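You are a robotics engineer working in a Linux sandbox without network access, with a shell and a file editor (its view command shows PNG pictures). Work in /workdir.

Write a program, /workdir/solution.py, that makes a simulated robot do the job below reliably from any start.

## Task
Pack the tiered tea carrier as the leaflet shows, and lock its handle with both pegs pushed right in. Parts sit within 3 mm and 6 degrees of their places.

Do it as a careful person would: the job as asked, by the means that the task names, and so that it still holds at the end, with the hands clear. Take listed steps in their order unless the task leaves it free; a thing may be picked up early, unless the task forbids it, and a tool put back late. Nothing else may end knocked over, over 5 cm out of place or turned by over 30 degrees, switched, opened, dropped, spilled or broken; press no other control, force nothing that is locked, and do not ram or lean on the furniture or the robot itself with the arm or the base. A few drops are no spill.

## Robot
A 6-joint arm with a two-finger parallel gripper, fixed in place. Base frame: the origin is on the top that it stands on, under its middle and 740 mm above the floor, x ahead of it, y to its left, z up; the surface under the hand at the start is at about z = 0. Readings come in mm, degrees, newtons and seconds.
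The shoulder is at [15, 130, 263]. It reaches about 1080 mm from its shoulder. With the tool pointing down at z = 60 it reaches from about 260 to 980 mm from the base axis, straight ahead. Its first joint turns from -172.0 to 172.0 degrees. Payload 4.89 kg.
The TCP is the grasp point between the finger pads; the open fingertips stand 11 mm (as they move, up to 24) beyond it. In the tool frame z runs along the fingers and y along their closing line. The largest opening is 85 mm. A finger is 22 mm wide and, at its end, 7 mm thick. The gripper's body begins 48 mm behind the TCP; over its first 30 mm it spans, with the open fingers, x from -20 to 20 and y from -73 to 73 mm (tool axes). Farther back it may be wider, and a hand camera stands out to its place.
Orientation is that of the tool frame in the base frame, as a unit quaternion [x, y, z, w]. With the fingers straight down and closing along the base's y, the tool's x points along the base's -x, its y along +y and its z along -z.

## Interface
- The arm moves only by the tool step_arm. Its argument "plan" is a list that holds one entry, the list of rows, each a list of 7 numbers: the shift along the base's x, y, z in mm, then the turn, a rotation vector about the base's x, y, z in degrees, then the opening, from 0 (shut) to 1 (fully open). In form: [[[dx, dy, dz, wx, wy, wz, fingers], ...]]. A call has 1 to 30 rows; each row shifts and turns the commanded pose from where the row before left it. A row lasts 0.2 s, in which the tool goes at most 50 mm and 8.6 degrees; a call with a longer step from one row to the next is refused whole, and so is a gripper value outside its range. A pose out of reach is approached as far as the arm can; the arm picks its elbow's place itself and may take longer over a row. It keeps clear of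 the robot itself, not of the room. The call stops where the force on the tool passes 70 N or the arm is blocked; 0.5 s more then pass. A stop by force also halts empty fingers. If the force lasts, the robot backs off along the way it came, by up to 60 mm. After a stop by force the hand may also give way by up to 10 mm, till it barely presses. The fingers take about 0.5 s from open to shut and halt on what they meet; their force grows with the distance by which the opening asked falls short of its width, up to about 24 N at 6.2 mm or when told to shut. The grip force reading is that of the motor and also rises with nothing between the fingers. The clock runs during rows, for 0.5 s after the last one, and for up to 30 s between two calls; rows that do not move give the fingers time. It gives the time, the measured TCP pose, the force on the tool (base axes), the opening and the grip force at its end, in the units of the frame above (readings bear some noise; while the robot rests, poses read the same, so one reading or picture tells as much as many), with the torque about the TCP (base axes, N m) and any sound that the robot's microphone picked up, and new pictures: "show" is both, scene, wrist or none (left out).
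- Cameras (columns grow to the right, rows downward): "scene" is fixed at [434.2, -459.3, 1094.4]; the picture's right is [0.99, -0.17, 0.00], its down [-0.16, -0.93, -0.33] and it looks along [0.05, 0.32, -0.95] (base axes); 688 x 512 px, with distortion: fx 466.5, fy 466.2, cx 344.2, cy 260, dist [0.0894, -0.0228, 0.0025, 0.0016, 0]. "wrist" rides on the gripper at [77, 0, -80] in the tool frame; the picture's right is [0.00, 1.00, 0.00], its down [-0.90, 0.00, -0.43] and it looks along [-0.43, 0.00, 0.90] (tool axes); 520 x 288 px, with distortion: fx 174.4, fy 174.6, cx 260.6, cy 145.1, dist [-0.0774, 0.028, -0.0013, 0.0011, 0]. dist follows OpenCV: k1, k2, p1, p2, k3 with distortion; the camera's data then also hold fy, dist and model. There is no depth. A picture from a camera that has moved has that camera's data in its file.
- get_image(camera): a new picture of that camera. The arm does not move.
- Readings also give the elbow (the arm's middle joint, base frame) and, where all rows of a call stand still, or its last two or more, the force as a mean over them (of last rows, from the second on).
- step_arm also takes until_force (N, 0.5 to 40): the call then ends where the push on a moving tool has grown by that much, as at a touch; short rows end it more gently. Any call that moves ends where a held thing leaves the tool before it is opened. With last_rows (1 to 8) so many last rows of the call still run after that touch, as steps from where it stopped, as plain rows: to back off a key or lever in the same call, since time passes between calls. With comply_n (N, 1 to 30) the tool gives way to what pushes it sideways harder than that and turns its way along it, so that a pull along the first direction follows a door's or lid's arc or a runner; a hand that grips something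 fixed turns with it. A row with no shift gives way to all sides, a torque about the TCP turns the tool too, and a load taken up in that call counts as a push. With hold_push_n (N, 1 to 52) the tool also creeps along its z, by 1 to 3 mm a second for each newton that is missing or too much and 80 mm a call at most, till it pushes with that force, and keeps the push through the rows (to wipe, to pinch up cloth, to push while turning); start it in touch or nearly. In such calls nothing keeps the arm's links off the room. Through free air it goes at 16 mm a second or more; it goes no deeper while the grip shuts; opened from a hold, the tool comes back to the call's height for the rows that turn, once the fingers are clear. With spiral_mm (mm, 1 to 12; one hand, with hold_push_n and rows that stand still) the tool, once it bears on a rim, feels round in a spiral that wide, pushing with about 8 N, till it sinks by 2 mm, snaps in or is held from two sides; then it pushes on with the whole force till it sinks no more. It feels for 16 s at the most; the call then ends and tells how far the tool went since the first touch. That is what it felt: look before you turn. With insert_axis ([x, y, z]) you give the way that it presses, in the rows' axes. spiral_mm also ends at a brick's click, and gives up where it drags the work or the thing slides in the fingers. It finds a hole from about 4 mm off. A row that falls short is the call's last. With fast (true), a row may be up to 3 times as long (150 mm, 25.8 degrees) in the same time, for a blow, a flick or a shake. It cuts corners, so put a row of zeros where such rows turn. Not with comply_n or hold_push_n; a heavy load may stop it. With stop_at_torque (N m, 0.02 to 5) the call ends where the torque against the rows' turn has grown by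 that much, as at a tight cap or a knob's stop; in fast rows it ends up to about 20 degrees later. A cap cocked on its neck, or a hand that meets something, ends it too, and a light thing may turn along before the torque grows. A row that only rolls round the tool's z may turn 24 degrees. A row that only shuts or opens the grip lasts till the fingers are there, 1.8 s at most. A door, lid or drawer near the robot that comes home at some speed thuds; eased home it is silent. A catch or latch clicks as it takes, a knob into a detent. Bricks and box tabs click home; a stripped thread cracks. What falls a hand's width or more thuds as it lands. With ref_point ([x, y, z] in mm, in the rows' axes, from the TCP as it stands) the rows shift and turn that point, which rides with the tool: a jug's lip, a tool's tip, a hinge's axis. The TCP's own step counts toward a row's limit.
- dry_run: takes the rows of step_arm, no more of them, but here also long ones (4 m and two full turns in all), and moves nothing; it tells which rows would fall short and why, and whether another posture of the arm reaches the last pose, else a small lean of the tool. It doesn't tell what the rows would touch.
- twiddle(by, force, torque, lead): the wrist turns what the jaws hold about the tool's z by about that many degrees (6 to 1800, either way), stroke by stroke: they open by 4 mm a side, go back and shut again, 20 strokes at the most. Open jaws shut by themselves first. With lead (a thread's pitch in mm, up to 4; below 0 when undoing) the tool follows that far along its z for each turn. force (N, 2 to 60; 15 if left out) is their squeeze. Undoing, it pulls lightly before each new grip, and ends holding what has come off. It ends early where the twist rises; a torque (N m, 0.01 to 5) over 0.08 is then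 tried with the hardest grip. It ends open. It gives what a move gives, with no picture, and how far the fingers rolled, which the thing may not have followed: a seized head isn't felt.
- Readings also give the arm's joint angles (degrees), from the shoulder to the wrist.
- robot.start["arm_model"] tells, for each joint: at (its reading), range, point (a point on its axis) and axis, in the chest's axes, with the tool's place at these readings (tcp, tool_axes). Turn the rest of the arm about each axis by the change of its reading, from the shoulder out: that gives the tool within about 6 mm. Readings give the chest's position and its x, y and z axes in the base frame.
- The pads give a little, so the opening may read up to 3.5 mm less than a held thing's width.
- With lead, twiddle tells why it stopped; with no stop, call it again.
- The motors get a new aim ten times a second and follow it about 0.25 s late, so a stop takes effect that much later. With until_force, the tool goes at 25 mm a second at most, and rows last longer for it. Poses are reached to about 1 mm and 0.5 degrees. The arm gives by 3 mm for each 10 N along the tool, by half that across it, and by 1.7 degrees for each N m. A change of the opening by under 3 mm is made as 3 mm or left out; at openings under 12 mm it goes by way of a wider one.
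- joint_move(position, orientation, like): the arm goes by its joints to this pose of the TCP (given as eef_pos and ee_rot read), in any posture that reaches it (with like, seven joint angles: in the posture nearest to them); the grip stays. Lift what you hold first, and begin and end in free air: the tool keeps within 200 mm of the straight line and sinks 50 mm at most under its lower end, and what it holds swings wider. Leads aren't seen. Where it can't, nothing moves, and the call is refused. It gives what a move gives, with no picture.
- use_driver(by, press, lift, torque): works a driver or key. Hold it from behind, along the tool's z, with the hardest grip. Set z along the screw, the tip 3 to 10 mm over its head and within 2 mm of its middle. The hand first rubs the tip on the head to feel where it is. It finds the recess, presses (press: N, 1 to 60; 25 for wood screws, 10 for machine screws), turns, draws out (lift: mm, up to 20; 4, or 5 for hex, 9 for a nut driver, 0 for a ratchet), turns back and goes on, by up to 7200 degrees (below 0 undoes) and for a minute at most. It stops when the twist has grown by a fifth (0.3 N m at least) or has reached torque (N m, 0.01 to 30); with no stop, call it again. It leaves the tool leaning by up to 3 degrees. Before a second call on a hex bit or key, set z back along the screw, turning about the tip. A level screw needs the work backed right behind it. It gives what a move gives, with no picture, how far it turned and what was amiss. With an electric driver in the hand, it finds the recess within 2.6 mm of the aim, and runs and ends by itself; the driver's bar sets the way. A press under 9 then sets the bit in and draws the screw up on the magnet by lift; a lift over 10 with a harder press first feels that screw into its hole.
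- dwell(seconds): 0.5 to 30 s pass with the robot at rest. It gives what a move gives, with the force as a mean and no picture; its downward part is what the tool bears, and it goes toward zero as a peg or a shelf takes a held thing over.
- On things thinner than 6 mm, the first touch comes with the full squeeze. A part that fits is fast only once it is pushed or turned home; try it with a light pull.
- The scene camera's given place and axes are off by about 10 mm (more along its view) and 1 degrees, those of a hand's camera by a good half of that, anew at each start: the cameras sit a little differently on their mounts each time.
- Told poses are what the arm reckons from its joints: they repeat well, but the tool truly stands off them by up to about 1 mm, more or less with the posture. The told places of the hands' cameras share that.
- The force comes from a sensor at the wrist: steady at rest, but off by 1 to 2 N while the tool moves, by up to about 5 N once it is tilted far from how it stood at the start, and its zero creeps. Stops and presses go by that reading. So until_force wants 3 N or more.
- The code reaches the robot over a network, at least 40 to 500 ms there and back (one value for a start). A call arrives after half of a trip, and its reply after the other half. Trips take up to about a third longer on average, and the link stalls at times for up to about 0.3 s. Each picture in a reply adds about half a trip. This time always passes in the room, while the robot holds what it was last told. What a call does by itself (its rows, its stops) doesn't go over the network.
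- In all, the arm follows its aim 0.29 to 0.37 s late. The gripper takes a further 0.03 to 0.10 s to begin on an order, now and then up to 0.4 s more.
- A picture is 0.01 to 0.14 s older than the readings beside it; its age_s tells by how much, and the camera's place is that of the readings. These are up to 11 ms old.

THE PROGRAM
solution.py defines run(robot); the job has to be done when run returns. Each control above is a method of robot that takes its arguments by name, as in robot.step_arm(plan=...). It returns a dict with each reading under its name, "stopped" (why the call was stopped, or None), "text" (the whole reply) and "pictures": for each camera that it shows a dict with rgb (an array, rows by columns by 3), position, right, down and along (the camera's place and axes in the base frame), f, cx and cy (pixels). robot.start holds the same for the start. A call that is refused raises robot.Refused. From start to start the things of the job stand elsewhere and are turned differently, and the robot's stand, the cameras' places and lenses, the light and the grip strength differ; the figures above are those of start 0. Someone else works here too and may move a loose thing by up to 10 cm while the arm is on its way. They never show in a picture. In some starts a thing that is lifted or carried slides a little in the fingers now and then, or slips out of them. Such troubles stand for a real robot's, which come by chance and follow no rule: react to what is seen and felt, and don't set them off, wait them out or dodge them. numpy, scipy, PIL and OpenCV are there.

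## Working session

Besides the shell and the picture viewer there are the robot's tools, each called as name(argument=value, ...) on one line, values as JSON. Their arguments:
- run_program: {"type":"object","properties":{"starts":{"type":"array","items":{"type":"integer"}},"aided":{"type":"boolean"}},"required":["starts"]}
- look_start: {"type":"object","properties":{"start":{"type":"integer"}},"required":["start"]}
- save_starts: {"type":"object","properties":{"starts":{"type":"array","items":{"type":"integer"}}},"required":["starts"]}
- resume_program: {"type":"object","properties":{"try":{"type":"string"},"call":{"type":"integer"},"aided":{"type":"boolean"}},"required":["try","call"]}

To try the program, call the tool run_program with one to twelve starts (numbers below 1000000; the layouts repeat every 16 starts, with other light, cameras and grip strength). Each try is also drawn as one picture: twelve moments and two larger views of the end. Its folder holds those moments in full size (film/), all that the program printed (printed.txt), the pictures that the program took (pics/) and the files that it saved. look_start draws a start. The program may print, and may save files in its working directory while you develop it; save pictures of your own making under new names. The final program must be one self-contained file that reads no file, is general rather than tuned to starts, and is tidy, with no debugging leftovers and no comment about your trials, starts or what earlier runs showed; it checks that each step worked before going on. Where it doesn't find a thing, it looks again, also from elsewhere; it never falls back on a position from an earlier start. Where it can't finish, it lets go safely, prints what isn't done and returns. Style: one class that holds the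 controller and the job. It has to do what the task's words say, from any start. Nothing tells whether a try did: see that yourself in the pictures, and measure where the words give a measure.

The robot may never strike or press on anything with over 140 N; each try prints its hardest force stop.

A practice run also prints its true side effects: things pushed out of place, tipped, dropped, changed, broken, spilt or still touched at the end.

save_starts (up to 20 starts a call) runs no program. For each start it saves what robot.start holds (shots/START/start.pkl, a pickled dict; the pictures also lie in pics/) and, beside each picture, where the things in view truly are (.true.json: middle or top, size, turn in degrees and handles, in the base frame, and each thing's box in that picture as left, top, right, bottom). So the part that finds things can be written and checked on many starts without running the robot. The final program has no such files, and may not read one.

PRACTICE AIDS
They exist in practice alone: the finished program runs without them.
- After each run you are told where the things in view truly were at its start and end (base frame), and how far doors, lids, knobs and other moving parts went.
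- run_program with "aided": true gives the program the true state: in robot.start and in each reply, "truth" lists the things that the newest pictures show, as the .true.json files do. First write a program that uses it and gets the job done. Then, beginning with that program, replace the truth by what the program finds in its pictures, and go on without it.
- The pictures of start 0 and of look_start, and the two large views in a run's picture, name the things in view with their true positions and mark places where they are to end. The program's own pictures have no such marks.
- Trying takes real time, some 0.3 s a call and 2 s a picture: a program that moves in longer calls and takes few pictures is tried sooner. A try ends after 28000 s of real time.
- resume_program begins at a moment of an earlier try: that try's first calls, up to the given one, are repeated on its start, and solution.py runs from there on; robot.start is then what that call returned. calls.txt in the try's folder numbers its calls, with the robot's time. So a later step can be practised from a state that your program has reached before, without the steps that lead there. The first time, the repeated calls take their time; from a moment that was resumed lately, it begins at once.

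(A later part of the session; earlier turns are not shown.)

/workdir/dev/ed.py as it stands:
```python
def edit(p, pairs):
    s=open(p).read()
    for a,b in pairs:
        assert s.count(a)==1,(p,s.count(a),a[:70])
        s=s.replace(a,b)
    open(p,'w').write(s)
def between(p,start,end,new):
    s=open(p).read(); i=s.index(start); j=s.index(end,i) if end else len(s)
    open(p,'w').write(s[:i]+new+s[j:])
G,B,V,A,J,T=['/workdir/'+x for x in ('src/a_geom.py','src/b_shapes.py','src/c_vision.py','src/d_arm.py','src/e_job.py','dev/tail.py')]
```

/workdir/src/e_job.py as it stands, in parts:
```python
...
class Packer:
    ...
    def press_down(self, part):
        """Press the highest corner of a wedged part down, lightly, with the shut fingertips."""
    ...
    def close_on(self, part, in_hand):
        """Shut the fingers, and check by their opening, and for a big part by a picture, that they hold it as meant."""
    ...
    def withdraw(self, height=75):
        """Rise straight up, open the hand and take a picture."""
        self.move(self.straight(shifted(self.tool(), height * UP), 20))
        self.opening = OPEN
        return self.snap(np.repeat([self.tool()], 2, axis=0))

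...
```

```bash
cd /workdir && cat src/e_job.py | sed -n 420,790p
```

```text
    def pick(self, plan):
        """Take a part up as planned. Tells whether it was there to be taken."""
        part, self.opening = plan.part, plan.part.grips.wide
        views = [self.snap(plan.path)]
        if not self.track(part, views):
            return False
        near = twist(untwist(plan.back) * 42 / np.linalg.norm(plan.back[:3, 3]))
        views.append(self.snap(self.straight(part.T @ plan.hold @ near, 20)))
        if not self.track(part, views):
            self.move(self.straight(views[0].tool, 20))
            return False
        self.move(self.straight(part.T @ plan.hold, 5), until_force=8)
        self.close_on(part, inv(plan.hold))
        if is_big(part) and gap(part.T, self.frame.T) < 25:
            self.straighten()
        else:
            self.move(through([self.tool()] + [shifted(self.tool(), shift) for shift in plan.shifts], 12))
        return True

    def straighten(self):
        """Lift a part that lies askew between the posts square to them, and check by its weight that it has come free."""
        part, start, force = self.held.part, self.tool(), self.reply["wrist_force"][2]
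        height = carry(part.T, corners(hull(part.shape.boxes)[0])[::2])[:, 2].max() + 10
        self.move(self.straight(self.aim(nearest_turn(180, self.frame.T, part.T), height * UP), 3))
        if force - self.reply["wrist_force"][2] > 4.5:
            self.move(self.straight(start, 3))
            self.let_go()
            self.withdraw()
            self.press_down(part)
            raise RuntimeError(f"the {part.kind} is wedged between the posts")

    def press_down(self, part):
        """Press the highest corner of a wedged part down, lightly, with the shut fingertips."""
        corner = max(carry(part.T, lattice((-60, 60), (-54, 54), [part.shape.height])), key=lambda point: point[2])
        touches = [hand_pose(*corner + fingertip(0) * UP, yaw_of(part.T) + turn) for turn in (90, -90)]
        self.opening = 0
        number, path = self.way_to([shifted(touch, 30 * UP) for touch in touches])
        self.move(path)
        self.step(self.straight(shifted(touches[number], -35 * UP), 3), until_force=18)
        mislay(part, self.frame.T[:3, 3])

    def close_on(self, part, in_hand):
        """Shut the fingers, and check by their opening, and for a big part by a picture, that they hold it as meant."""
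        big, seen = is_big(part), None
        self.grip(0, "wrist" if big else "none")
        if abs(self.reply["opening"] - part.grips.width) > part.grips.slack:
            mislay(part, part.T[:3, 3])
            raise RuntimeError(f"the fingers didn't close on the {part.kind}")
        if big:
            view = self.last_view()
            fit = fit_edges(part.shape, view.tool @ in_hand, [view], IN_FINGERS, 2.5)
            if fit.share < 0.3:
                raise RuntimeError(f"the {part.kind} isn't held as meant")
            seen = inv(view.tool) @ fit.T
            in_hand = in_hand @ twist(untwist(inv(in_hand) @ seen) / 2)
        self.held = SimpleNamespace(part=part, origin=part.T, T=in_hand, seen=seen)

    def fetch(self, loose, targets):
        """Go for one of some parts that are alike, to hold it in a way that suits one of the targets; if none can be held so, shift one."""
        loose.sort(key=lambda part: gap(part.T, targets[0]))
        plan = next(filter(None, (self.choose_grasp(part, GRIPS[part.kind], targets) for part in loose if is_ready(part))), None)
        if plan:
            self.pick(plan)
        else:
            self.shift(loose[0])

    # ------------------------------------------------------------ putting a part down

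    def aim(self, target, shift=(0, 0, 0)):
        """The tool pose that holds the part shifted from a target, along the target's axes."""
        return target @ pose(*shift) @ inv(self.held.T)

    def offset(self, target):
        """Where the held part is, as seen from a target."""
        return (inv(target) @ self.tool() @ self.held.T)[:3, 3]

    def lower(self, target):
        """Lower the held part gently until it rests, or has been pushed up a little in a weak grip. Gives its height above the target."""
        self.step(line(self.tool(), self.aim(target, -7 * UP), 1.2, True), until_force=5)
        return self.offset(target)[2]

    def let_go(self):
        part = self.held.part
        part.T, self.held = self.tool() @ self.held.T, None
        self.grip(part.grips.width + 9)

    def withdraw(self, height=75):
        """Rise straight up, open the hand and take a picture."""
        self.move(self.straight(shifted(self.tool(), height * UP), 20))
        self.opening = OPEN
        return self.snap(np.repeat([self.tool()], 2, axis=0))

    def free_spots(self, part):
        """Poses, turned in all ways, at an easy reach where a fresh picture shows bare table and nothing is known to stand."""
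        bearing, size = polar(self.frame.T)[0], np.abs(part.shape.boxes[:, :4]).max() + 45
        spots = from_polar([(bearing + aside, radius, 0, 0, 0, 0) for aside in range(-70, 71, 7) for radius in range(420, 741, 40)]) @ DOWN
        spots = spots[body_gaps(spots, np.array([[-size, size, -size, size, 0, 50]]), self.obstacles(without=part)).min(1) > 0]
        view, patch = self.overview(), np.vstack([ring(size + 30, 12), ring(size / 2, 6)])
        bare = colour_map(view, "table")[pixels(view, project(view, carry(spots, patch))[0])].min(1) > 0.5
        if not bare.any():
            raise RuntimeError(f"there is no room for the {part.kind}")
        spots = cheapest(spots, np.where(bare, [gap(spot, self.frame.T) for spot in spots], np.inf), 12)[::3]
        return np.concatenate([spot @ turns(30) for spot in spots])

    def set_down(self, spots):
        """Stand the held part on the table in one of these poses."""
        part = self.held.part
        targets = cheapest(spots, self.put_costs(part, spots @ inv(self.held.T)), 8)
        number, path = self.way_to([self.aim(target, 45 * UP) for target in targets])
        self.move(path)
        if not self.step(self.straight(self.aim(targets[number], 12 * UP), 5), until_force=6):
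            self.lower(targets[number])
        self.let_go()
        part.T = pose(*part.T[:2, 3], 0, yaw_of(part.T))
        self.move(self.straight(self.tool() @ pose(z=-25), 10))
        self.withdraw()
        if part.fallen:
            mislay(part, part.T[:3, 3])

    def transfer(self, part, grips, spots, lie, tip=np.eye(4)):
        """Move a part to one of these poses, tipping it into a lie on the way. Tells whether there was a way to do so."""
        plan = self.choose_grasp(part, grips, spots @ inv(tip))
        if plan and self.pick(plan):
            self.held.T = self.held.T @ tip
            lay(part, lie, part.T @ tip)
            self.set_down(spots)
        return bool(plan)

    def shift(self, part):
        """Move a part to a free spot where it can be held in any way. One that has fallen over is tipped back,
        or else put where that can be done."""
        usual, spots = GRIPS[part.lie], self.free_spots(part)
        if part.lie in LIES:
            tip = tip_over(part.lie)
            if self.transfer(part, usual, spots, LIES[part.lie][0], tip):
                return
            costs = self.put_costs(part, spots[:, None] @ usual.poses) + self.put_costs(part, spots[:, None] @ inv(tip) @ usual.poses).min(0)
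            spots = spots[np.argsort(costs.min(1))[:10]]
        if not any(self.transfer(part, grips, spots, part.lie) for grips in [usual, *SPARE_GRIPS.get(part.lie, ())]):
            mislay(part, part.T[:3, 3])
            raise RuntimeError(f"there is no way to hold the {part.kind}")

    # ------------------------------------------------------------ packing

    def target(self, kind, seat):
        """Where a part belongs; it follows the tier that it stands in or on."""
        tiers = [part.seat for part in self.packed() if "tier" in part.kind]
        if not tiers or kind in ("handle", "peg"):
            return self.frame.T @ seat
        return self.frame.T @ pose(*tiers[-1][:2, 3], 0, wrap(yaw_of(tiers[-1]), 180)) @ seat

    def line_up(self, path, **options):
        """Move, then measure the held part and the carrier. Tells whether the carrier was made out."""
        view = self.snap(path, **options)
        self.track_held(view)
        return self.track_carrier(view, [(self.held.part.shape.boxes, view.tool @ self.held.T)])

    def peeks(self):
        """Tool poses nearby, the best first, from which the hand and the held part hide little of the carrier."""
        view, edges = self.last_view(), carry(self.frame.T, self.carrier().edges[::4, :3])
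        place, into = view.tool[:3, 3], inv(view.tool @ self.held.T)
        goals, costs = [], []
        for shift, turn in itertools.product(np.vstack([ring(70, 8, 20), ring(120, 12, 20)]), (0, -45, 45, -90, 90)):
            goals.append(pose(*place + shift, turn) @ pose(*-place) @ view.tool)
            points = carry(view.tool @ inv(goals[-1]), edges)
            hidden = blocked(carry(into, points), (into @ view.camera)[:3, 3], self.held.part.shape.boxes, 3)
            costs.append(-8 * (view.valid[pixels(view, project(view, points)[0])] * ~hidden).mean())
        rolls = solve_arm(np.array([view.tool] + goals)).joints[:, 5]
        return cheapest(goals, costs + np.abs(rolls[1:] - rolls[0]) / 90 + crowding(clearances(np.array(goals), *self.outfit())), 12)

    def peek(self):
        """Measure the carrier from beside it; failing that, put the held part back and look from all round."""
        peeks = self.peeks()
        if any(self.line_up(self.way_to(peeks[first::3])[1]) for first in range(3)):
            return
        self.put_back()
        any(self.track_carrier(self.look_at(self.frame.T[:3, 3] + 60 * UP, 330, yaw_of(self.frame.T) + turn)) for turn in (45, 135, 225, 315))
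        raise RuntimeError("the carrier can't be made out")

    def bring(self, seat, shift):
        """Carry the held part to a shift from its seat. Gives the seat, turned as suits the hand."""
        part = self.held.part
        seats = seat @ turns(part.shape.period)
        seats = cheapest(seats, self.put_costs(part, self.frame.T @ seats @ inv(self.held.T)), 6)
        if not seats:
            self.set_down(self.free_spots(part))
            raise RuntimeError(f"the {part.kind} had to be held in another way")
        number, path = self.way_to([self.aim(self.frame.T @ seat, shift) for seat in seats])
        before = self.frame.T
        if not self.line_up(path):
            self.peek()
        if gap(before, self.frame.T) > 8 or abs(wrap(yaw_of(before) - yaw_of(self.frame.T))) > 5:
            raise RuntimeError("the carrier has been moved")
        self.move(self.way_to([self.aim(self.frame.T @ seats[number], shift)])[1])
        return seats[number]

    def measure_seat(self, part, seat, view):
        """How far a part that was let go in the carrier lies from its seat, and how well that is seen."""
        self.track_carrier(view, [(part.shape.boxes, part.T)])
        target, screens = self.target(part.kind, seat), [(self.carrier().boxes, self.frame.T)]
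        fit = max((fit_edges(part.shape, T, [view], (3, 3, 1.5, 2, 2, 3), screens=screens) for T in (target, part.T)), key=lambda fit: fit.share)
        part.T = fit.T
        return inv(target) @ fit.T, fit.share

    def sits(self, part, seat, view):
        """Tells whether a picture shows a part right in its seat; if so, it counts as packed."""
        kind = part.kind
        off, share = self.measure_seat(part, seat, view)
        if share < 0.4 or np.linalg.norm(off[:2, 3]) > 2.5 or off[2, 3] > 2.2 or tilt_of(off) > (2 if "tier" in kind or kind == "lid" else 5):
            part.fallen = True
            if share < 0.4:
                mislay(part, part.T[:3, 3])
            return False
        part.seat = inv(self.frame.T) @ self.target(kind, seat) @ (pose(*off[:2, 3], 0, yaw_of(off)) if "tier" in kind else np.eye(4))
        self.set_frame(self.frame.T)
        return True

    def put(self, seat):
        """Lower the held part into its seat, let go, and check that it sits there."""
        part, kind = self.held.part, self.held.part.kind
        big = is_big(part)
        ready = (32 if kind == "handle" else 9 if big else 14) * UP
        seat = self.bring(seat, (OVER_POSTS - seat[2, 3]) * UP)
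        for aside in ((0, 0, 0), *ring(1.3, 6)[[0, 3, 2, 5, 4, 1]]):
            self.line_up(self.straight(self.aim(self.frame.T @ seat, ready + 2 * UP), 5), until_force=6)
            target = self.target(kind, seat) @ pose(*aside)
            self.move(self.straight(self.aim(target, ready), 3))
            if self.lower(target) < (2.8 if big else 12):
                break
        else:
            raise RuntimeError(f"the {kind} doesn't go down into its place")
        self.let_go()
        if not self.sits(part, seat, self.withdraw()):
            raise RuntimeError(f"the {kind} doesn't sit right")

    def insert_peg(self, seat):
        """Feel the handle's height with the held peg's head, feed the peg into its hole, let go, and push it home."""
        part = self.held.part
        self.bring(seat @ PEG_REST, 30 * UP)
        self.line_up(self.straight(self.aim(self.frame.T @ seat @ PEG_REST, 13 * UP), 5), until_force=6)
        home = self.frame.T @ seat
        self.held.T = self.held.T @ pose(z=-self.lower(home @ PEG_REST))
        if not self.reply["stopped"]:
            raise RuntimeError("the handle can't be felt with the peg")
        around = [self.aim(home @ PEG_REST, shift) for shift in ((0, 0, 4), (-22, 0, 4))] + [self.aim(home, (-31, 0, 2))]
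        self.move(through([self.tool()] + around, 6))
        for aside, rise in ((0, 0), (0, -0.8), (0, 0.8), (1.2, 0), (-1.2, 0)):
            start, end = (self.aim(home @ pose(x, aside, rise) @ PEG_SLANT) for x in (-28, -14))
            self.move(self.straight(start, 2))
            self.step(line(self.tool(), end, 1.5, True), until_force=5)
            if self.offset(home)[0] > -19:
                self.let_go()
                return self.push_peg(part, seat)
        self.move(self.straight(self.aim(home, (-32, 0, 1)), 5))
        raise RuntimeError("the peg doesn't go into its hole")

    def peg_gap(self, part, seat, view):
        """How far a peg in its hole is from home, or None if it isn't seen there."""
        self.track_carrier(view, [(part.shape.boxes, part.T)])
        screens = [(self.carrier().boxes, self.frame.T)]
        fit = max((fit_edges(part.shape, self.frame.T @ seat @ pose(-out), [view], (3, 1, 0.3, 1, 1, 2), screens=screens)
                   for out in range(0, 25, 3)), key=lambda fit: fit.share)
        if fit.share < 0.45:
            return None
        part.T = fit.T
        return -(inv(self.frame.T @ seat) @ fit.T)[0, 3]

    def push_peg(self, part, seat):
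        """Push a peg that is in its hole right in with the shut fingertips, and check it."""
        for beyond in (1.5, 2.5, 4, None):
            out = self.peg_gap(part, seat, self.withdraw(50))
            if out is None:
                out = self.peg_gap(part, seat, self.look_at(part.T[:3, 3], 190, yaw_of(part.T) + 90))
            if out is None:
                mislay(part, part.T[:3, 3])
                raise RuntimeError("the peg isn't in its hole")
            if out < 1 and beyond != 1.5:
                part.seat = seat
                return self.set_frame(self.frame.T)
            if beyond is None:
                raise RuntimeError("the peg doesn't go right in")
            home, self.opening = self.frame.T @ seat, 0
            costs = crowding(np.min([clearances(home @ pose(x) @ PEG_PUSHES, 0, self.obstacles(without=part)) for x in (0, -out - 6)], axis=0))
            pushes = cheapest(PEG_PUSHES, costs + 0.2 * np.arange(len(costs)) - PEG_PUSHES[:, :3, 0] @ (inv(home) @ self.tool())[:3, 0], 4)
            number, path = self.way_to([home @ pose(-out - 6, 0, 30) @ push for push in pushes])
            self.move(path)
            self.move(self.straight(home @ pose(-out - 6) @ pushes[number], 5), until_force=6)
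            self.step(line(self.tool(), home @ pose(beyond) @ pushes[number], 1.5, True), until_force=4 + 2 * beyond)
            self.move(self.straight(home @ pose(-8) @ pushes[number], 5))

    def check_seat(self, part, seat):
        """Look whether a part that has got near its seat by itself sits right."""
        view = self.look_at(part.T[:3, 3] + part.shape.height * UP, 200, yaw_of(part.T) + 40)
        return self.track(part, [view]) and self.sits(part, nearest_turn(part.shape.period, seat, inv(self.frame.T) @ part.T), view)

    def do_step(self, kind, seat):
        """Bring one part of a kind to its seat, going on from wherever an earlier attempt has left it."""
        loose = [part for part in self.parts if part.kind == kind and part.seat is None]
        if self.held and self.held.part.grips is not GRIPS[kind]:
            self.put_back()
        for _ in range(TRIES):
            if self.held:
                return self.insert_peg(seat) if kind == "peg" else self.put(seat)
            for part in loose:
                if part.T is None:
                    self.hunt(part)
                off = inv(self.target(kind, seat)) @ part.T
                if part.lie == kind and np.linalg.norm(off[:3, 3]) < 25:
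                    if kind == "peg" and abs(off[1, 3]) < 5 and abs(yaw_of(off)) < 25:
                        return self.push_peg(part, seat)
                    if kind != "peg" and self.check_seat(part, seat):
                        return
            if all(part.T is not None for part in loose):
                self.fetch(loose, self.target(kind, seat) @ turns(SHAPES[kind].period))
        raise RuntimeError(f"the {kind} can't be taken up")

    # ------------------------------------------------------------ the whole job

    def get_clear(self):
        """Raise the hand. It keeps hold of what it carries, and eases off anything else."""
        if not self.held and self.opening == 0:
            self.grip(min(self.reply["opening"] + 12, OPEN))
        start = self.tool()
        for height in (120, 60, 30) if start[2, 3] < 260 else ():
            keys = [shifted(start, shift) for shift in way_out(start, height, *self.outfit()) or [height * UP]]
            if self.in_reach(np.array(keys)):
                self.step(through([start] + keys, 15))
                return

    def put_back(self):
        """Stand what the hand holds on the table, best where it came from."""
        if self.held:
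            part, origin = self.held.part, self.held.origin
            self.set_down(origin @ turns(part.shape.period) if origin[2, 3] < 2 and not part.fallen else self.free_spots(part))

    def attempt(self, *actions):
        """Run actions in turn. Gives the trouble that ended them, if any: a failed check, a refused call or a useless picture."""
        try:
            for action in actions:
                action()
        except (RuntimeError, self.robot.Refused, ValueError) as trouble:
            return trouble
        return None

    def insist(self, action):
        """Try an action a few times, now and then with a fresh grip. Gives the last trouble if all tries fail."""
        trouble = self.attempt(action)
        for again in range(1, TRIES):
            if trouble:
                self.attempt(self.get_clear, self.look_again)
                trouble = self.attempt(*([] if again % 2 else [self.put_back]), action)
        return trouble

    def pack(self):
        trouble = self.insist(self.take_stock)
        for kind, seat in STEPS:
            trouble = trouble or self.insist(partial(self.do_step, kind, seat))
        if trouble:
            self.insist(self.put_back)
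            left = ", ".join(kind for kind, _ in STEPS[len(self.packed()) - 1:])
            print(f"Not done, because {trouble}. Still to be packed: {left}.")
        self.attempt(self.get_clear)


def run(robot):
    Packer(robot).pack()
```

```bash
cd /workdir && cat src/a_geom.py src/b_shapes.py
```

```text
"""Pack the tiered tea carrier and lock its handle with both pegs.

Lengths are in mm and angles in degrees. A pose is a 4 x 4 matrix in the base frame. A part's
own frame has its origin in the middle of its underside and its x along its length.
"""
import itertools
from functools import partial
from types import SimpleNamespace

import cv2
import numpy as np
from scipy.ndimage import uniform_filter
from scipy.optimize import minimize
from scipy.spatial.transform import Rotation


# ---------------------------------------------------------------- poses

def pose(x=0.0, y=0.0, z=0.0, yaw=0.0, pitch=0.0, roll=0.0):
    T = np.eye(4)
    T[:3, :3] = Rotation.from_euler("ZYX", [yaw, pitch, roll], degrees=True).as_matrix()
    T[:3, 3] = x, y, z
    return T


def twist(step):
    """The pose of a small step: a shift, then a rotation vector in radians."""
    T = np.eye(4)
    T[:3, :3] = Rotation.from_rotvec(step[3:]).as_matrix()
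    T[:3, 3] = step[:3]
    return T


def untwist(T):
    return np.r_[T[:3, 3], Rotation.from_matrix(T[:3, :3]).as_rotvec()]


def inv(T):
    return np.linalg.inv(T)


def carry(T, points):
    return points @ np.swapaxes(T[..., :3, :3], -1, -2) + T[..., None, :3, 3]


def wrap(angle, period=360.0):
    return (angle + period / 2) % period - period / 2


def yaw_of(T):
    return np.degrees(np.arctan2(T[1, 0], T[0, 0]))


def tilt_of(T):
    return np.degrees(np.arccos(np.clip(T[2, 2], -1, 1)))


def gap(A, B):
    """The level distance between two poses."""
    return np.linalg.norm(A[:2, 3] - B[:2, 3])


def ring(radius, count, z=0.0, x=0.0):
    a = (np.arange(count) + 0.5) * 2 * np.pi / count
    return np.c_[x + radius * np.cos(a), radius * np.sin(a), np.full(count, z)]


def lattice(xs, ys, zs):
    return np.array(list(itertools.product(xs, ys, zs)), float)


def corners(box):
    return lattice(box[0:2], box[2:4], box[4:6])


def cheapest(options, costs, count):
    """The few options that cost least, in order; an endless cost rules one out."""
    return [options[i] for i in np.argsort(costs)[:count] if np.isfinite(costs[i])]

# ---------------------------------------------------------------- the parts' shapes
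# A box is (x0, x1, y0, y1, z0, z1). An edge sample is a row of 13 numbers: its place, its
# direction, the normals of the two faces that meet there, and its sort.

SMOOTH, CREASE, BRIGHT_RIM = 0, 1, 2


def both_ends(*boxes):
    return [b for x0, x1, *rest in boxes for b in ((x0, x1, *rest), (-x1, -x0, *rest))]


def rim_boxes(a, b, inner_a, inner_b, z0, z1):
    return both_ends((inner_a, a, -b, b, z0, z1)) + [(-a, a, inner_b, b, z0, z1), (-a, a, -b, -inner_b, z0, z1)]


def box_edges(boxes, spacing):
    """Samples of the outward edges of a body that is made of boxes."""
    rows, eye, solid = [], np.eye(3), np.array(boxes, float).reshape(-1, 3, 2)
    for box, axis, i, j in itertools.product(solid, range(3), (0, 1), (0, 1)):
        u, v = (axis + 1) % 3, (axis + 2) % 3
        length = box[axis, 1] - box[axis, 0]
        count = max(1, round(length / spacing))
        for k in range(count):
            place = eye[axis] * (box[axis, 0] + length * (k + 0.5) / count) + eye[u] * box[u, i] + eye[v] * box[v, j]
            rows.append([*place, *eye[axis], *eye[u] * (2 * i - 1), *eye[v] * (2 * j - 1), CREASE])
    edges = np.unique(np.array(rows), axis=0)
    for a, b in ((1, 1), (1, -1), (-1, 1)):
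        probe = (edges[:, :3] + 0.2 * (a * edges[:, 6:9] + b * edges[:, 9:12]))[:, None]
        edges = edges[~((probe > solid[..., 0]) & (probe < solid[..., 1])).all(2).any(1)]
    return edges


def circle_edge(radius, z, count, x=0.0, up=1, outward=1, sort=CREASE):
    out = ring(1, count)
    face = np.tile([0, 0, up], (count, 1))
    return np.c_[ring(radius, count, z, x), np.cross(face, out), face, outward * out, np.full(count, sort)]


def side_edges(radius, z, flare=0.0, count=48):
    """Samples round a turned wall; only those on the outline show."""
    out = ring(1, count)
    facets = [carry(pose(yaw=turn * 180 / count), out) - [0, 0, flare] for turn in (-1, 1)]
    return np.c_[ring(radius, count, z), out * flare + [0, 0, 1], *facets, np.full(count, SMOOTH)]


def round_boxes(radius, z0, z1):
    return [(-radius * a, radius * a, -radius * b, radius * b, z0, z1) for a, b in ((0.92, 0.38), (0.7, 0.7), (0.38, 0.92))]


def box_halo(x0, x1, b, top, margin, spacing=20):
    """Rows (x, y, height, outward x, outward y) of places just beside an oblong."""
    xs = np.linspace(x0, x1, int((x1 - x0) / spacing) + 4)[1:-1]
    ys = np.linspace(-b, b, int(2 * b / spacing) + 4)[1:-1]
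    return np.array([(x, s * (b + margin), top, 0, s) for x in xs for s in (-1, 1)]
                    + [(x + s * margin, y, top, s, 0) for y in ys for x, s in ((x0, -1), (x1, 1))], float)


def moved_boxes(boxes, T):
    points = np.array([carry(T, corners(box)) for box in boxes])
    return np.stack([points.min(1), points.max(1)], 2).reshape(-1, 6)


def moved_edges(edges, T):
    return np.c_[carry(T, edges[:, :3]), (edges[:, 3:12].reshape(-1, 3, 3) @ T[:3, :3].T).reshape(-1, 9), edges[:, 12]]


def hull(boxes):
    return np.c_[boxes[:, 0::2].min(0), boxes[:, 1::2].max(0)].reshape(1, 6)


def round_halo(radius, top):
    return np.c_[ring(radius, 16, top), ring(1, 16)[:, :2]]


def make_body(boxes, lumps, period, **more):
    """boxes: for keeping clear; lumps: convex pieces, by their corners; period: the turn that leaves the part the same."""
    middle = (lumps.min((0, 1)) + lumps.max((0, 1))) / 2
    return SimpleNamespace(boxes=boxes, lumps=lumps, period=period, middle=middle, size=np.linalg.norm(lumps - middle, axis=2).max(), **more)


def make_shape(boxes, edges, skin, halo, period, cell, colours, profile=()):
    """skin: (colour, points) that show from above; cell: the step of a search for the part;
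    colours: what its middle may look like; profile: the radii and heights of a turned part."""
    lumps = [np.vstack([ring(radius, 20, z) for radius, z in profile])] if profile else [corners(box) for box in boxes]
    return make_body(np.array(boxes, float), np.array(lumps), period, edges=np.vstack(edges), skin=skin, halo=halo,
                     cell=cell, colours=colours, height=skin[-1][1][0, 2])


def tier_shape(pockets, radius, ribs):
    boxes = rim_boxes(80, 55, 74, 49, 5, 51) + [(-80, 80, -55, 55, 5, 14)]
    edges = [box_edges(boxes, 7)] + [circle_edge(radius, 14, 20, x, outward=-1) for x in pockets]
    rim = np.vstack([lattice(range(-60, 61, 20), (-52, 52), [51]), lattice((-77, 77), range(-40, 41, 20), [51])])
    skin = [("red", rim), ("red", np.vstack([ring(radius / 2, 5, 10, x) for x in pockets])),
            ("gold", np.vstack([lattice(ribs, (-14, 0, 14), [14]), lattice((-30, 0, 30), (-29, 29), [14])]))]
    return make_shape(boxes + [(-73, 73, -48, 48, 0, 5)], edges, skin, box_halo(-80, 80, 55, 51, 7), 180, 6, ("red", "gold"))


def frame_shape():
    boxes = rim_boxes(97, 63, 74, 49, 0, 18) + [(-97, 97, -63, 63, 0, 13)]
    boxes += both_ends((82.3, 91.7, -17.8, 17.8, 0, 139), (82.3, 91.7, -10, 10, 0, 166.5))
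    skin = [("dark", lattice(range(-90, 91, 30), (-56, -20, 20, 56), [18])),
            ("dark", lattice((-87, 87), (-6, 6), (60, 100, 135, 155)))]
    return make_shape(boxes, [box_edges(boxes, 7)], skin, box_halo(-97, 97, 63, 18, 8), 180, 7, ("dark",))


def lid_shape():
    boxes = [(-80, 80, -55, 55, 5, 13)]
    edges = [box_edges(boxes, 6), circle_edge(9.3, 31, 14)]
    skin = [("red", lattice((-75, -55, -35, 35, 55, 75), (-50, -28, 0, 28, 50), [13])), ("red", lattice([0], (-34, 34), [13]))]
    boxes += [(-73, 73, -48, 48, 0, 5)] + round_boxes(10, 13, 31)
    return make_shape(boxes, edges, skin, box_halo(-80, 80, 55, 13, 7), 180, 6, ("red", "yellow"))


def handle_shape():
    boxes = [(-81.2, 81.2, -18, 18, 0, 12), (-114, 114, 11, 18, 0, 12), (-114, 114, -18, -11, 0, 12),
             (-62, 62, -7, 7, 38, 52), (-62.5, 62.5, -8.9, 8.9, 40, 50)]
    boxes += both_ends((92.8, 114, -18, 18, 0, 12), (48.5, 59.5, -7, 7, 12, 38))
    skin = [("dark", lattice((-108, -72, -40, -15, 15, 40, 72, 108), (-12, 12), [12])), ("dark", lattice(range(-56, 57, 28), [0], [48]))]
    return make_shape(boxes, [box_edges(boxes, 5)], skin, box_halo(-114, 114, 18, 12, 7), 180, 5, ("dark",))


def peg_shape():
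    """The origin is under the head's middle and the shank points along x."""
    boxes = [(-8.6, 8.6, -7.6, 7.6, 0.4, 19.6), (8.6, 29, -4, 4, 1, 8)]
    tip = [(33.7, y, z, 0, 1, 0, 1, 0, 0, 0, 0, s, CREASE) for y in (-1.2, 0, 1.2) for z, s in ((2.6, -1), (6.4, 1))]
    edges = box_edges(boxes, 2.5)
    skin = [("tan", lattice((-4, 4), (-4, 4), [17])), ("tan", lattice((14, 19, 24, 29), [0], [6]))]
    head, shank = box_halo(-9, 9, 8, 20, 5, 9), box_halo(9, 34, 4, 8, 5, 9)
    halo = np.vstack([head[head[:, 3] < 1], shank[shank[:, 3] > -1]])
    return make_shape(boxes + [(29, 34, -2, 2, 2.5, 6.5)], [edges[edges[:, 0] < 28.9], tip], skin, halo, 360, 3, ("tan",))


def caddy_shape(colour):
    edges = [circle_edge(23.7, 33, 40), circle_edge(23.3, 0.5, 24, up=-1)] + [side_edges(23.7, z) for z in (6, 13, 20, 27)]
    skin = [(colour, np.vstack([ring(19, 10, 33), ring(8, 4, 33)]))]
    return make_shape(round_boxes(23.5, 0, 33), edges, skin, round_halo(29, 33), 0, 4, (colour,), ((23.5, 0), (23.7, 33)))


def cup_shape():
    edges = [circle_edge(20, 32.7, 32, sort=BRIGHT_RIM), circle_edge(17.7, 32.7, 32, outward=-1, sort=BRIGHT_RIM)]
    edges += [side_edges(r, z, 0.1) for r, z in ((18, 14), (18.7, 20))]
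    skin = [("white", np.vstack([ring(18, 12, 33), ring(8, 4, 33)]))]
    boxes, profile = round_boxes(18.5, 12, 32) + round_boxes(15, 0, 12), ((13.8, 0), (16.3, 3), (17.9, 8), (19.9, 33))
    return make_shape(boxes, edges, skin, round_halo(25, 33), 0, 3, ("white",), profile)


SHAPES = {
    "frame": frame_shape(),
    "caddy tier": tier_shape((-34, 34), 25, (-5, 0, 5)),
    "cup tier": tier_shape((-47, 0, 47), 18.7, (-23.5, 23.5)),
    "lid": lid_shape(),
    "handle": handle_shape(),
    "green caddy": caddy_shape("green"),
    "yellow caddy": caddy_shape("yellow"),
    "cup": cup_shape(),
    "peg": peg_shape(),
}
KINDS = list(SHAPES)

# How a small part may lie after a fall. Each lie comes from an earlier one by a turn about z and a tip backwards about y.
# Then follow the height of the part's middle in both, and the width along y and the period in the new one.
LIES = {
    "peg on end": ("peg", 0, 90, 10, 9, 16, 360),
    "peg upside down": ("peg on end", 0, 90, 9, 10, 16, 360),
    "peg on its left side": ("peg on end", 90, 90, 9, 8, 20, 360),
    "peg on its right side": ("peg on end", -90, 90, 9, 8, 20, 360),
    "cup on its side": ("cup", 0, 85, 20, 18.9, 39, 360),
    "cup upside down": ("cup on its side", 0, 95, 18.9, 13, 39, 0),
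    "green caddy on its side": ("green caddy", 0, 90, 16.5, 23.7, 47.5, 360),
    "green caddy upside down": ("green caddy on its side", 0, 90, 23.7, 16.5, 47.5, 0),
    "yellow caddy on its side": ("yellow caddy", 0, 90, 16.5, 23.7, 47.5, 360),
    "yellow caddy upside down": ("yellow caddy on its side", 0, 90, 23.7, 16.5, 47.5, 0),
}


def tip_over(lie):
    """The pose that the frame of the earlier lie has in this one."""
    _, turn, tip, before, after, *_ = LIES[lie]
    return pose(z=after, pitch=-tip) @ pose(z=-before, yaw=turn)


def own_frame(lie):
    """The pose that a part's own frame has in the frame of one of its lies."""
    return tip_over(lie) @ own_frame(LIES[lie][0]) if lie in LIES else np.eye(4)


def lying_shape(lie):
    shape = SHAPES[next(kind for kind in KINDS if lie.startswith(kind + " "))]
    T = own_frame(lie)
    return make_body(moved_boxes(shape.boxes, T), carry(T, shape.lumps), LIES[lie][6])


SHAPES.update({lie: lying_shape(lie) for lie in LIES})

LEAFLET = np.array([[-210, 210, -3, 3, 0, 297]], float), pose(y=-67, roll=-26.8)
LEAFLET_TILES = carry(LEAFLET[1], lattice(range(-220, 220, 44), [0], range(-8, 297, 44))[:, None] + corners((0, 44, -4, 4, 0, 44)))
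BEHIND_LEAFLET = np.array([[-210, 210, 0, 130, 0, 120], [-1500, 1500, 130, 400, 0, 1500]], float)

# The leaflet's steps: each part with its place in the frame.
STEPS = [
    ("caddy tier", pose(z=13)),
    ("green caddy", pose(-34, 0, 22.5)),
    ("yellow caddy", pose(34, 0, 22.5)),
    ("cup tier", pose(z=59)),
    ("cup", pose(0, 0, 68.5)),
    ("cup", pose(-47, 0, 68.5)),
    ("cup", pose(47, 0, 68.5)),
    ("lid", pose(z=105)),
    ("handle", pose(z=139)),
    ("peg", pose(-100.6, 0, 151)),
    ("peg", pose(100.6, 0, 151, 180)),
]


def joined(members):
    """One shape from shapes at poses that are about square to one another, less the edges where they touch."""
    boxes, edges = [], []
    for shape, T in members:
        boxes.append(moved_boxes(shape.boxes, pose(*T[:3, 3], 180 * round(yaw_of(T) / 180))))
        edges.append(moved_edges(shape.edges, T))
    for i, j in itertools.permutations(range(len(members)), 2):
        points = edges[i][:, None, :3]
        edges[i] = edges[i][~((points > boxes[j][:, 0::2] - 1.2) & (points < boxes[j][:, 1::2] + 1.2)).all(2).any(1)]
    return SimpleNamespace(boxes=np.vstack(boxes), edges=np.vstack(edges), period=180)
```

```bash
cd /workdir && cat > /tmp/e.py <<'EOF'
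exec(open('/workdir/dev/ed.py').read())
s=open(J).read()
s=s.replace("""            self.withdraw()
            self.press_down(part)
""","")
a=s.index("    def press_down(self, part):")
b=s.index("    def close_on(self, part, in_hand):")
s=s[:a]+s[b:]
open(J,'w').write(s)
EOF
python3 /tmp/e.py && sed -n 436,455p src/e_job.py && grep -n "fingertip" src/*.py && cat dev/hook_resume.py dev/resume.txt dev/tail.py && ls runs | tail -20
```

```text
            self.move(through([self.tool()] + [shifted(self.tool(), shift) for shift in plan.shifts], 12))
        return True

    def straighten(self):
        """Lift a part that lies askew between the posts square to them, and check by its weight that it has come free."""
        part, start, force = self.held.part, self.tool(), self.reply["wrist_force"][2]
        height = carry(part.T, corners(hull(part.shape.boxes)[0])[::2])[:, 2].max() + 10
        self.move(self.straight(self.aim(nearest_turn(180, self.frame.T, part.T), height * UP), 3))
        if force - self.reply["wrist_force"][2] > 4.5:
            self.move(self.straight(start, 3))
            self.let_go()
            raise RuntimeError(f"the {part.kind} is wedged between the posts")

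    def close_on(self, part, in_hand):
        """Shut the fingers, and check by their opening, and for a big part by a picture, that they hold it as meant."""
        big, seen = is_big(part), None
        self.grip(0, "wrist" if big else "none")
        if abs(self.reply["opening"] - part.grips.width) > part.grips.slack:
            mislay(part, part.T[:3, 3])
            raise RuntimeError(f"the fingers didn't close on the {part.kind}")
src/c_vision.py:22:def fingertip(opening):
src/c_vision.py:23:    """How far the fingertips stand beyond the TCP."""
src/c_vision.py:59:    h, tip = opening / 2, fingertip(opening)
src/d_arm.py:41:    h, tip = opening / 2, fingertip(opening)
src/d_arm.py:220:        poses.append(hand_pose(x, y, z, yaw, lean) @ pose(z=beyond - fingertip(width)))
src/d_arm.py:265:# Tool poses in a peg's frame at which the shut fingertips touch the back of its head, low down.
src/d_arm.py:266:PEG_PUSHES = np.array([pose(-8.6, 0, 3.5, 0, -lean) @ hand_pose(-11, 0, fingertip(0), yaw) if lean >= 0 else
src/d_arm.py:267:                       pose(-8.6, 0, 19, 0, -lean) @ hand_pose(-11, 0, fingertip(0) - 12, yaw)
src/e_job.py:676:        """Push a peg that is in its hole right in with the shut fingertips, and check it."""
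_RUN,_CALL,_KIND=open('/workdir/dev/resume.txt').read().strip().split(',')
def _pack(self):
    S=pickle.load(open(f'/workdir/runs/{_RUN}/snaps.pkl','rb')); s=[s for s in S if s['call']<=int(_CALL)][-1]; del S
    self.mount,self.table,self.outline,self.leaflet,self.room=s['mount'],s['table'],s['outline'],s['leaflet'],s['room']
    for q,(k,T,seat) in zip(self.parts,s['parts']): lay(q,k,T); q.seat=seat
    q=[q for q in self.parts if q.kind==_KIND and q.seat is None][0]; mislay(q,self.tool()[:3,3]); self.opening=self.reply['opening']
    self.attempt(self.get_clear,self.look_again)
    kind,seat=self.next_step(); t=self.insist(partial(self.do_step,kind,seat)); print('result',t); self.attempt(self.get_clear)
Packer.pack=_pack
022_start52,109,cup tier


# ======== dev instrumentation
import pickle, time, traceback
_NAME={'carrier frame':'frame','caddy tier':'caddy tier','cup tier':'cup tier','carrier lid':'lid','carrier handle':'handle','green tea caddy':'green caddy','yellow tea caddy':'yellow caddy','tasting cup':'cup','locking peg':'peg','tea carrier leaflet':'leaflet'}
_log=open('log.txt','w'); _snaps=[]; _calls=[0]
def L(*a): print(f'[{_calls[0]}]',*a,file=_log,flush=True)
def _f(v,n=1): return '('+' '.join(f'{x:.{n}f}' for x in v)+')'
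def _d(T): u=untwist(T); return _f(u[:3])+_f(np.degrees(u[3:]))
def _wrap(name,after):
    f=getattr(Packer,name)
    def g(self,*a,**k):
        pre=dict(held=self.held and self.held.T.copy(),frame=self.frame.T,T=getattr(a[0],'T',None) if a and isinstance(a[0],SimpleNamespace) else None,t=time.process_time())
        r=f(self,*a,**k); after(self,r,pre,*a,**k); return r
    setattr(Packer,name,g)
class _R:
    def __init__(s,r): s.r=r; s.start=r.start; s.Refused=r.Refused
    def __getattr__(s,n):
        def g(**k):
            r=getattr(s.r,n)(**k); _calls[0]+=1
            if n=='dry_run' and 'would fall short' in r: L('  dry:',r['text'][:200].replace('\n',' '))
            elif n!='dry_run' and n!='get_image':
                extra=[x for x in r if x not in ('stopped','text','time_s','eef_pos','ee_rot','wrist_force','torque','opening','grasp_force','joint angles','elbow','pictures','truth','chest position','chest axes') and not x.startswith('joints allow') and 'mean' not in x]
                extra=[x for x in extra if not x.startswith('stopped in')]
                if (r['stopped'] and 'as was asked' not in r['stopped']) or extra: L('  stop:',str(r['stopped'])[:70],[(x,r[x]) for x in extra],_f(r['wrist_force']),r['opening'])
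            return r
        return g
def _snap(self,v,pre,*a,**k):
    _snaps.append(dict(call=_calls[0],reply=dict(self.reply),mount=self.mount,table=v.table,held=self.held and (self.held.part.lie,self.held.T.copy(),np.eye(4),self.held.seen),room=self.room,leaflet=self.leaflet,outline=self.outline,parts=[(p.lie,p.T,p.seat) for p in self.parts]))
_wrap('last_view',_snap)
_wrap('learn_mount',lambda s,r,pre,*a: L('mount',_d(inv(CAMERA_MOUNT)@s.mount),len(a[1])))
_wrap('take_stock',lambda s,r,pre: L('stock',[(p.kind,p.T is not None and _f([*p.T[:2,3],yaw_of(p.T)],0)) for p in s.parts],'cpu',round(time.process_time()-pre['t'])))
_wrap('track',lambda s,r,pre,p,v: L(' track',p.lie,r,p.T is not None and _f([*(p.T-pre['T'])[:2,3],wrap(yaw_of(p.T)-yaw_of(pre['T']))]),p.T is not None and is_ready(p) and round(judge(p.lie,p.T,v).quality,2)))
def _th(s,r,pre,v):
    z=(inv(pre['held'])@s.held.T)[2,3]
    y=yaw_of(inv(pre['held'])@s.held.T)
    if abs(z)>1.4 or abs(y)>0.7: L(' slid',round(z,1),round(y,1))
_wrap('track_held',_th)
def _co(s,r,pre,p,H):
    if s.held.seen is None: return L(' closed',s.reply['opening'])
    v=_snaps.pop() and s.last_view(); f=fit_edges(p.shape,v.tool@s.held.seen,[v],(.01,)*6); L(' closed',s.reply['opening'],_f([*(inv(H)@s.held.seen)[:2,3],yaw_of(inv(H)@s.held.seen)]),f'{f.share:.2f}/{f.count:.0f}')
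_wrap('close_on',_co)
_wrap('offset',lambda s,r,pre,t: L(' at',_f(r),'F',_f(s.reply['wrist_force']),'stop' if s.reply['stopped'] else ''))
def _tc(s,r,pre,v,screens=()):
    f=fit_edges(s.carrier(),s.frame.T,[v],(.01,)*6,screens=screens); L(' carrier',_d(inv(pre['frame'])@s.frame.T),r,f'{f.share:.2f}/{f.count:.0f}')
_wrap('track_carrier',_tc)
_wrap('measure_seat',lambda s,r,pre,p,*a: L(' SEAT',p.kind,_d(r[0]),f'{r[1]:.2f}'))
_wrap('peg_gap',lambda s,r,pre,p,*a: L(' PEG',r if r is None else round(r,1)))
_wrap('set_down',lambda s,r,pre,*a: L(' SET DOWN'))
_wrap('attempt',lambda s,r,pre,*a: r and L('TROUBLE',str(r)[:110],*(['ValueError']+traceback.format_tb(r.__traceback__)[-2:] if isinstance(r,ValueError) else [])))
_wrap('choose_grasp',lambda s,r,pre,p,g,t: L('GRASP',p.lie,g.width,r and (_f(polar(p.T@r.hold),0),len(r.shifts)),'cpu',round(time.process_time()-pre['t'],1),'t',s.reply['time_s']))
_wrap('hunt',lambda s,r,pre,p: L('hunted',p.lie,_f([*p.T[:3,3],yaw_of(p.T),tilt_of(p.T)],0)))
_fl=find_lie
def find_lie(kind,views,known,place):
    f=_fl(kind,views,known,place); tr=[t for t in _snaps[-1]['reply'].get('truth',[]) if _NAME.get(t['name'])==kind]
    t=min(tr,key=lambda t:np.linalg.norm(t['centre']-place),default=None); _snaps[-1]['examine']=(kind,len(views),place,t)
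    if f is None: L(' EXAM',kind,len(views),'none',_f(place,0),t and (t['centre'],t['tilt'])); return f
    O=f.T@own_frame(f.lie)
    L(' EXAM',f.lie,len(views),f'r{f.rating:.2f}',f'tilt {tilt_of(O):.0f} z {f.T[2,3]:.0f}',t and f"| true tilt {t['tilt']} z {t['centre'][2]:.0f} err "+_f(carry(O,SHAPES[kind].middle[None])[0]-t['centre'],0)); return f
_wrap('mind_leaflet',lambda s,r,pre,*a: L('leaflet',r and _f([*s.leaflet[:2,3],yaw_of(s.leaflet)],0)))
import os
if os.path.exists('/workdir/dev/hook.py'): exec(open('/workdir/dev/hook.py').read())
_run=run
def run(robot):
    _t=time.time()
    try: _run(_R(robot))
    except Exception: L(traceback.format_exc()[-700:]); print(traceback.format_exc().splitlines()[-1][:100])
    L('real',round(time.time()-_t),'cpu',round(time.process_time()))
    pickle.dump(_snaps,open('snaps.pkl','wb'))
021_start32
021_start33
021_start34
021_start35
021_start36
021_start37
021_start38
021_start39
021_start40
021_start41
021_start42
021_start43
022_start49
022_start50
022_start52
022_start54
022_start56
022_start57
023_start52
024_start52
```

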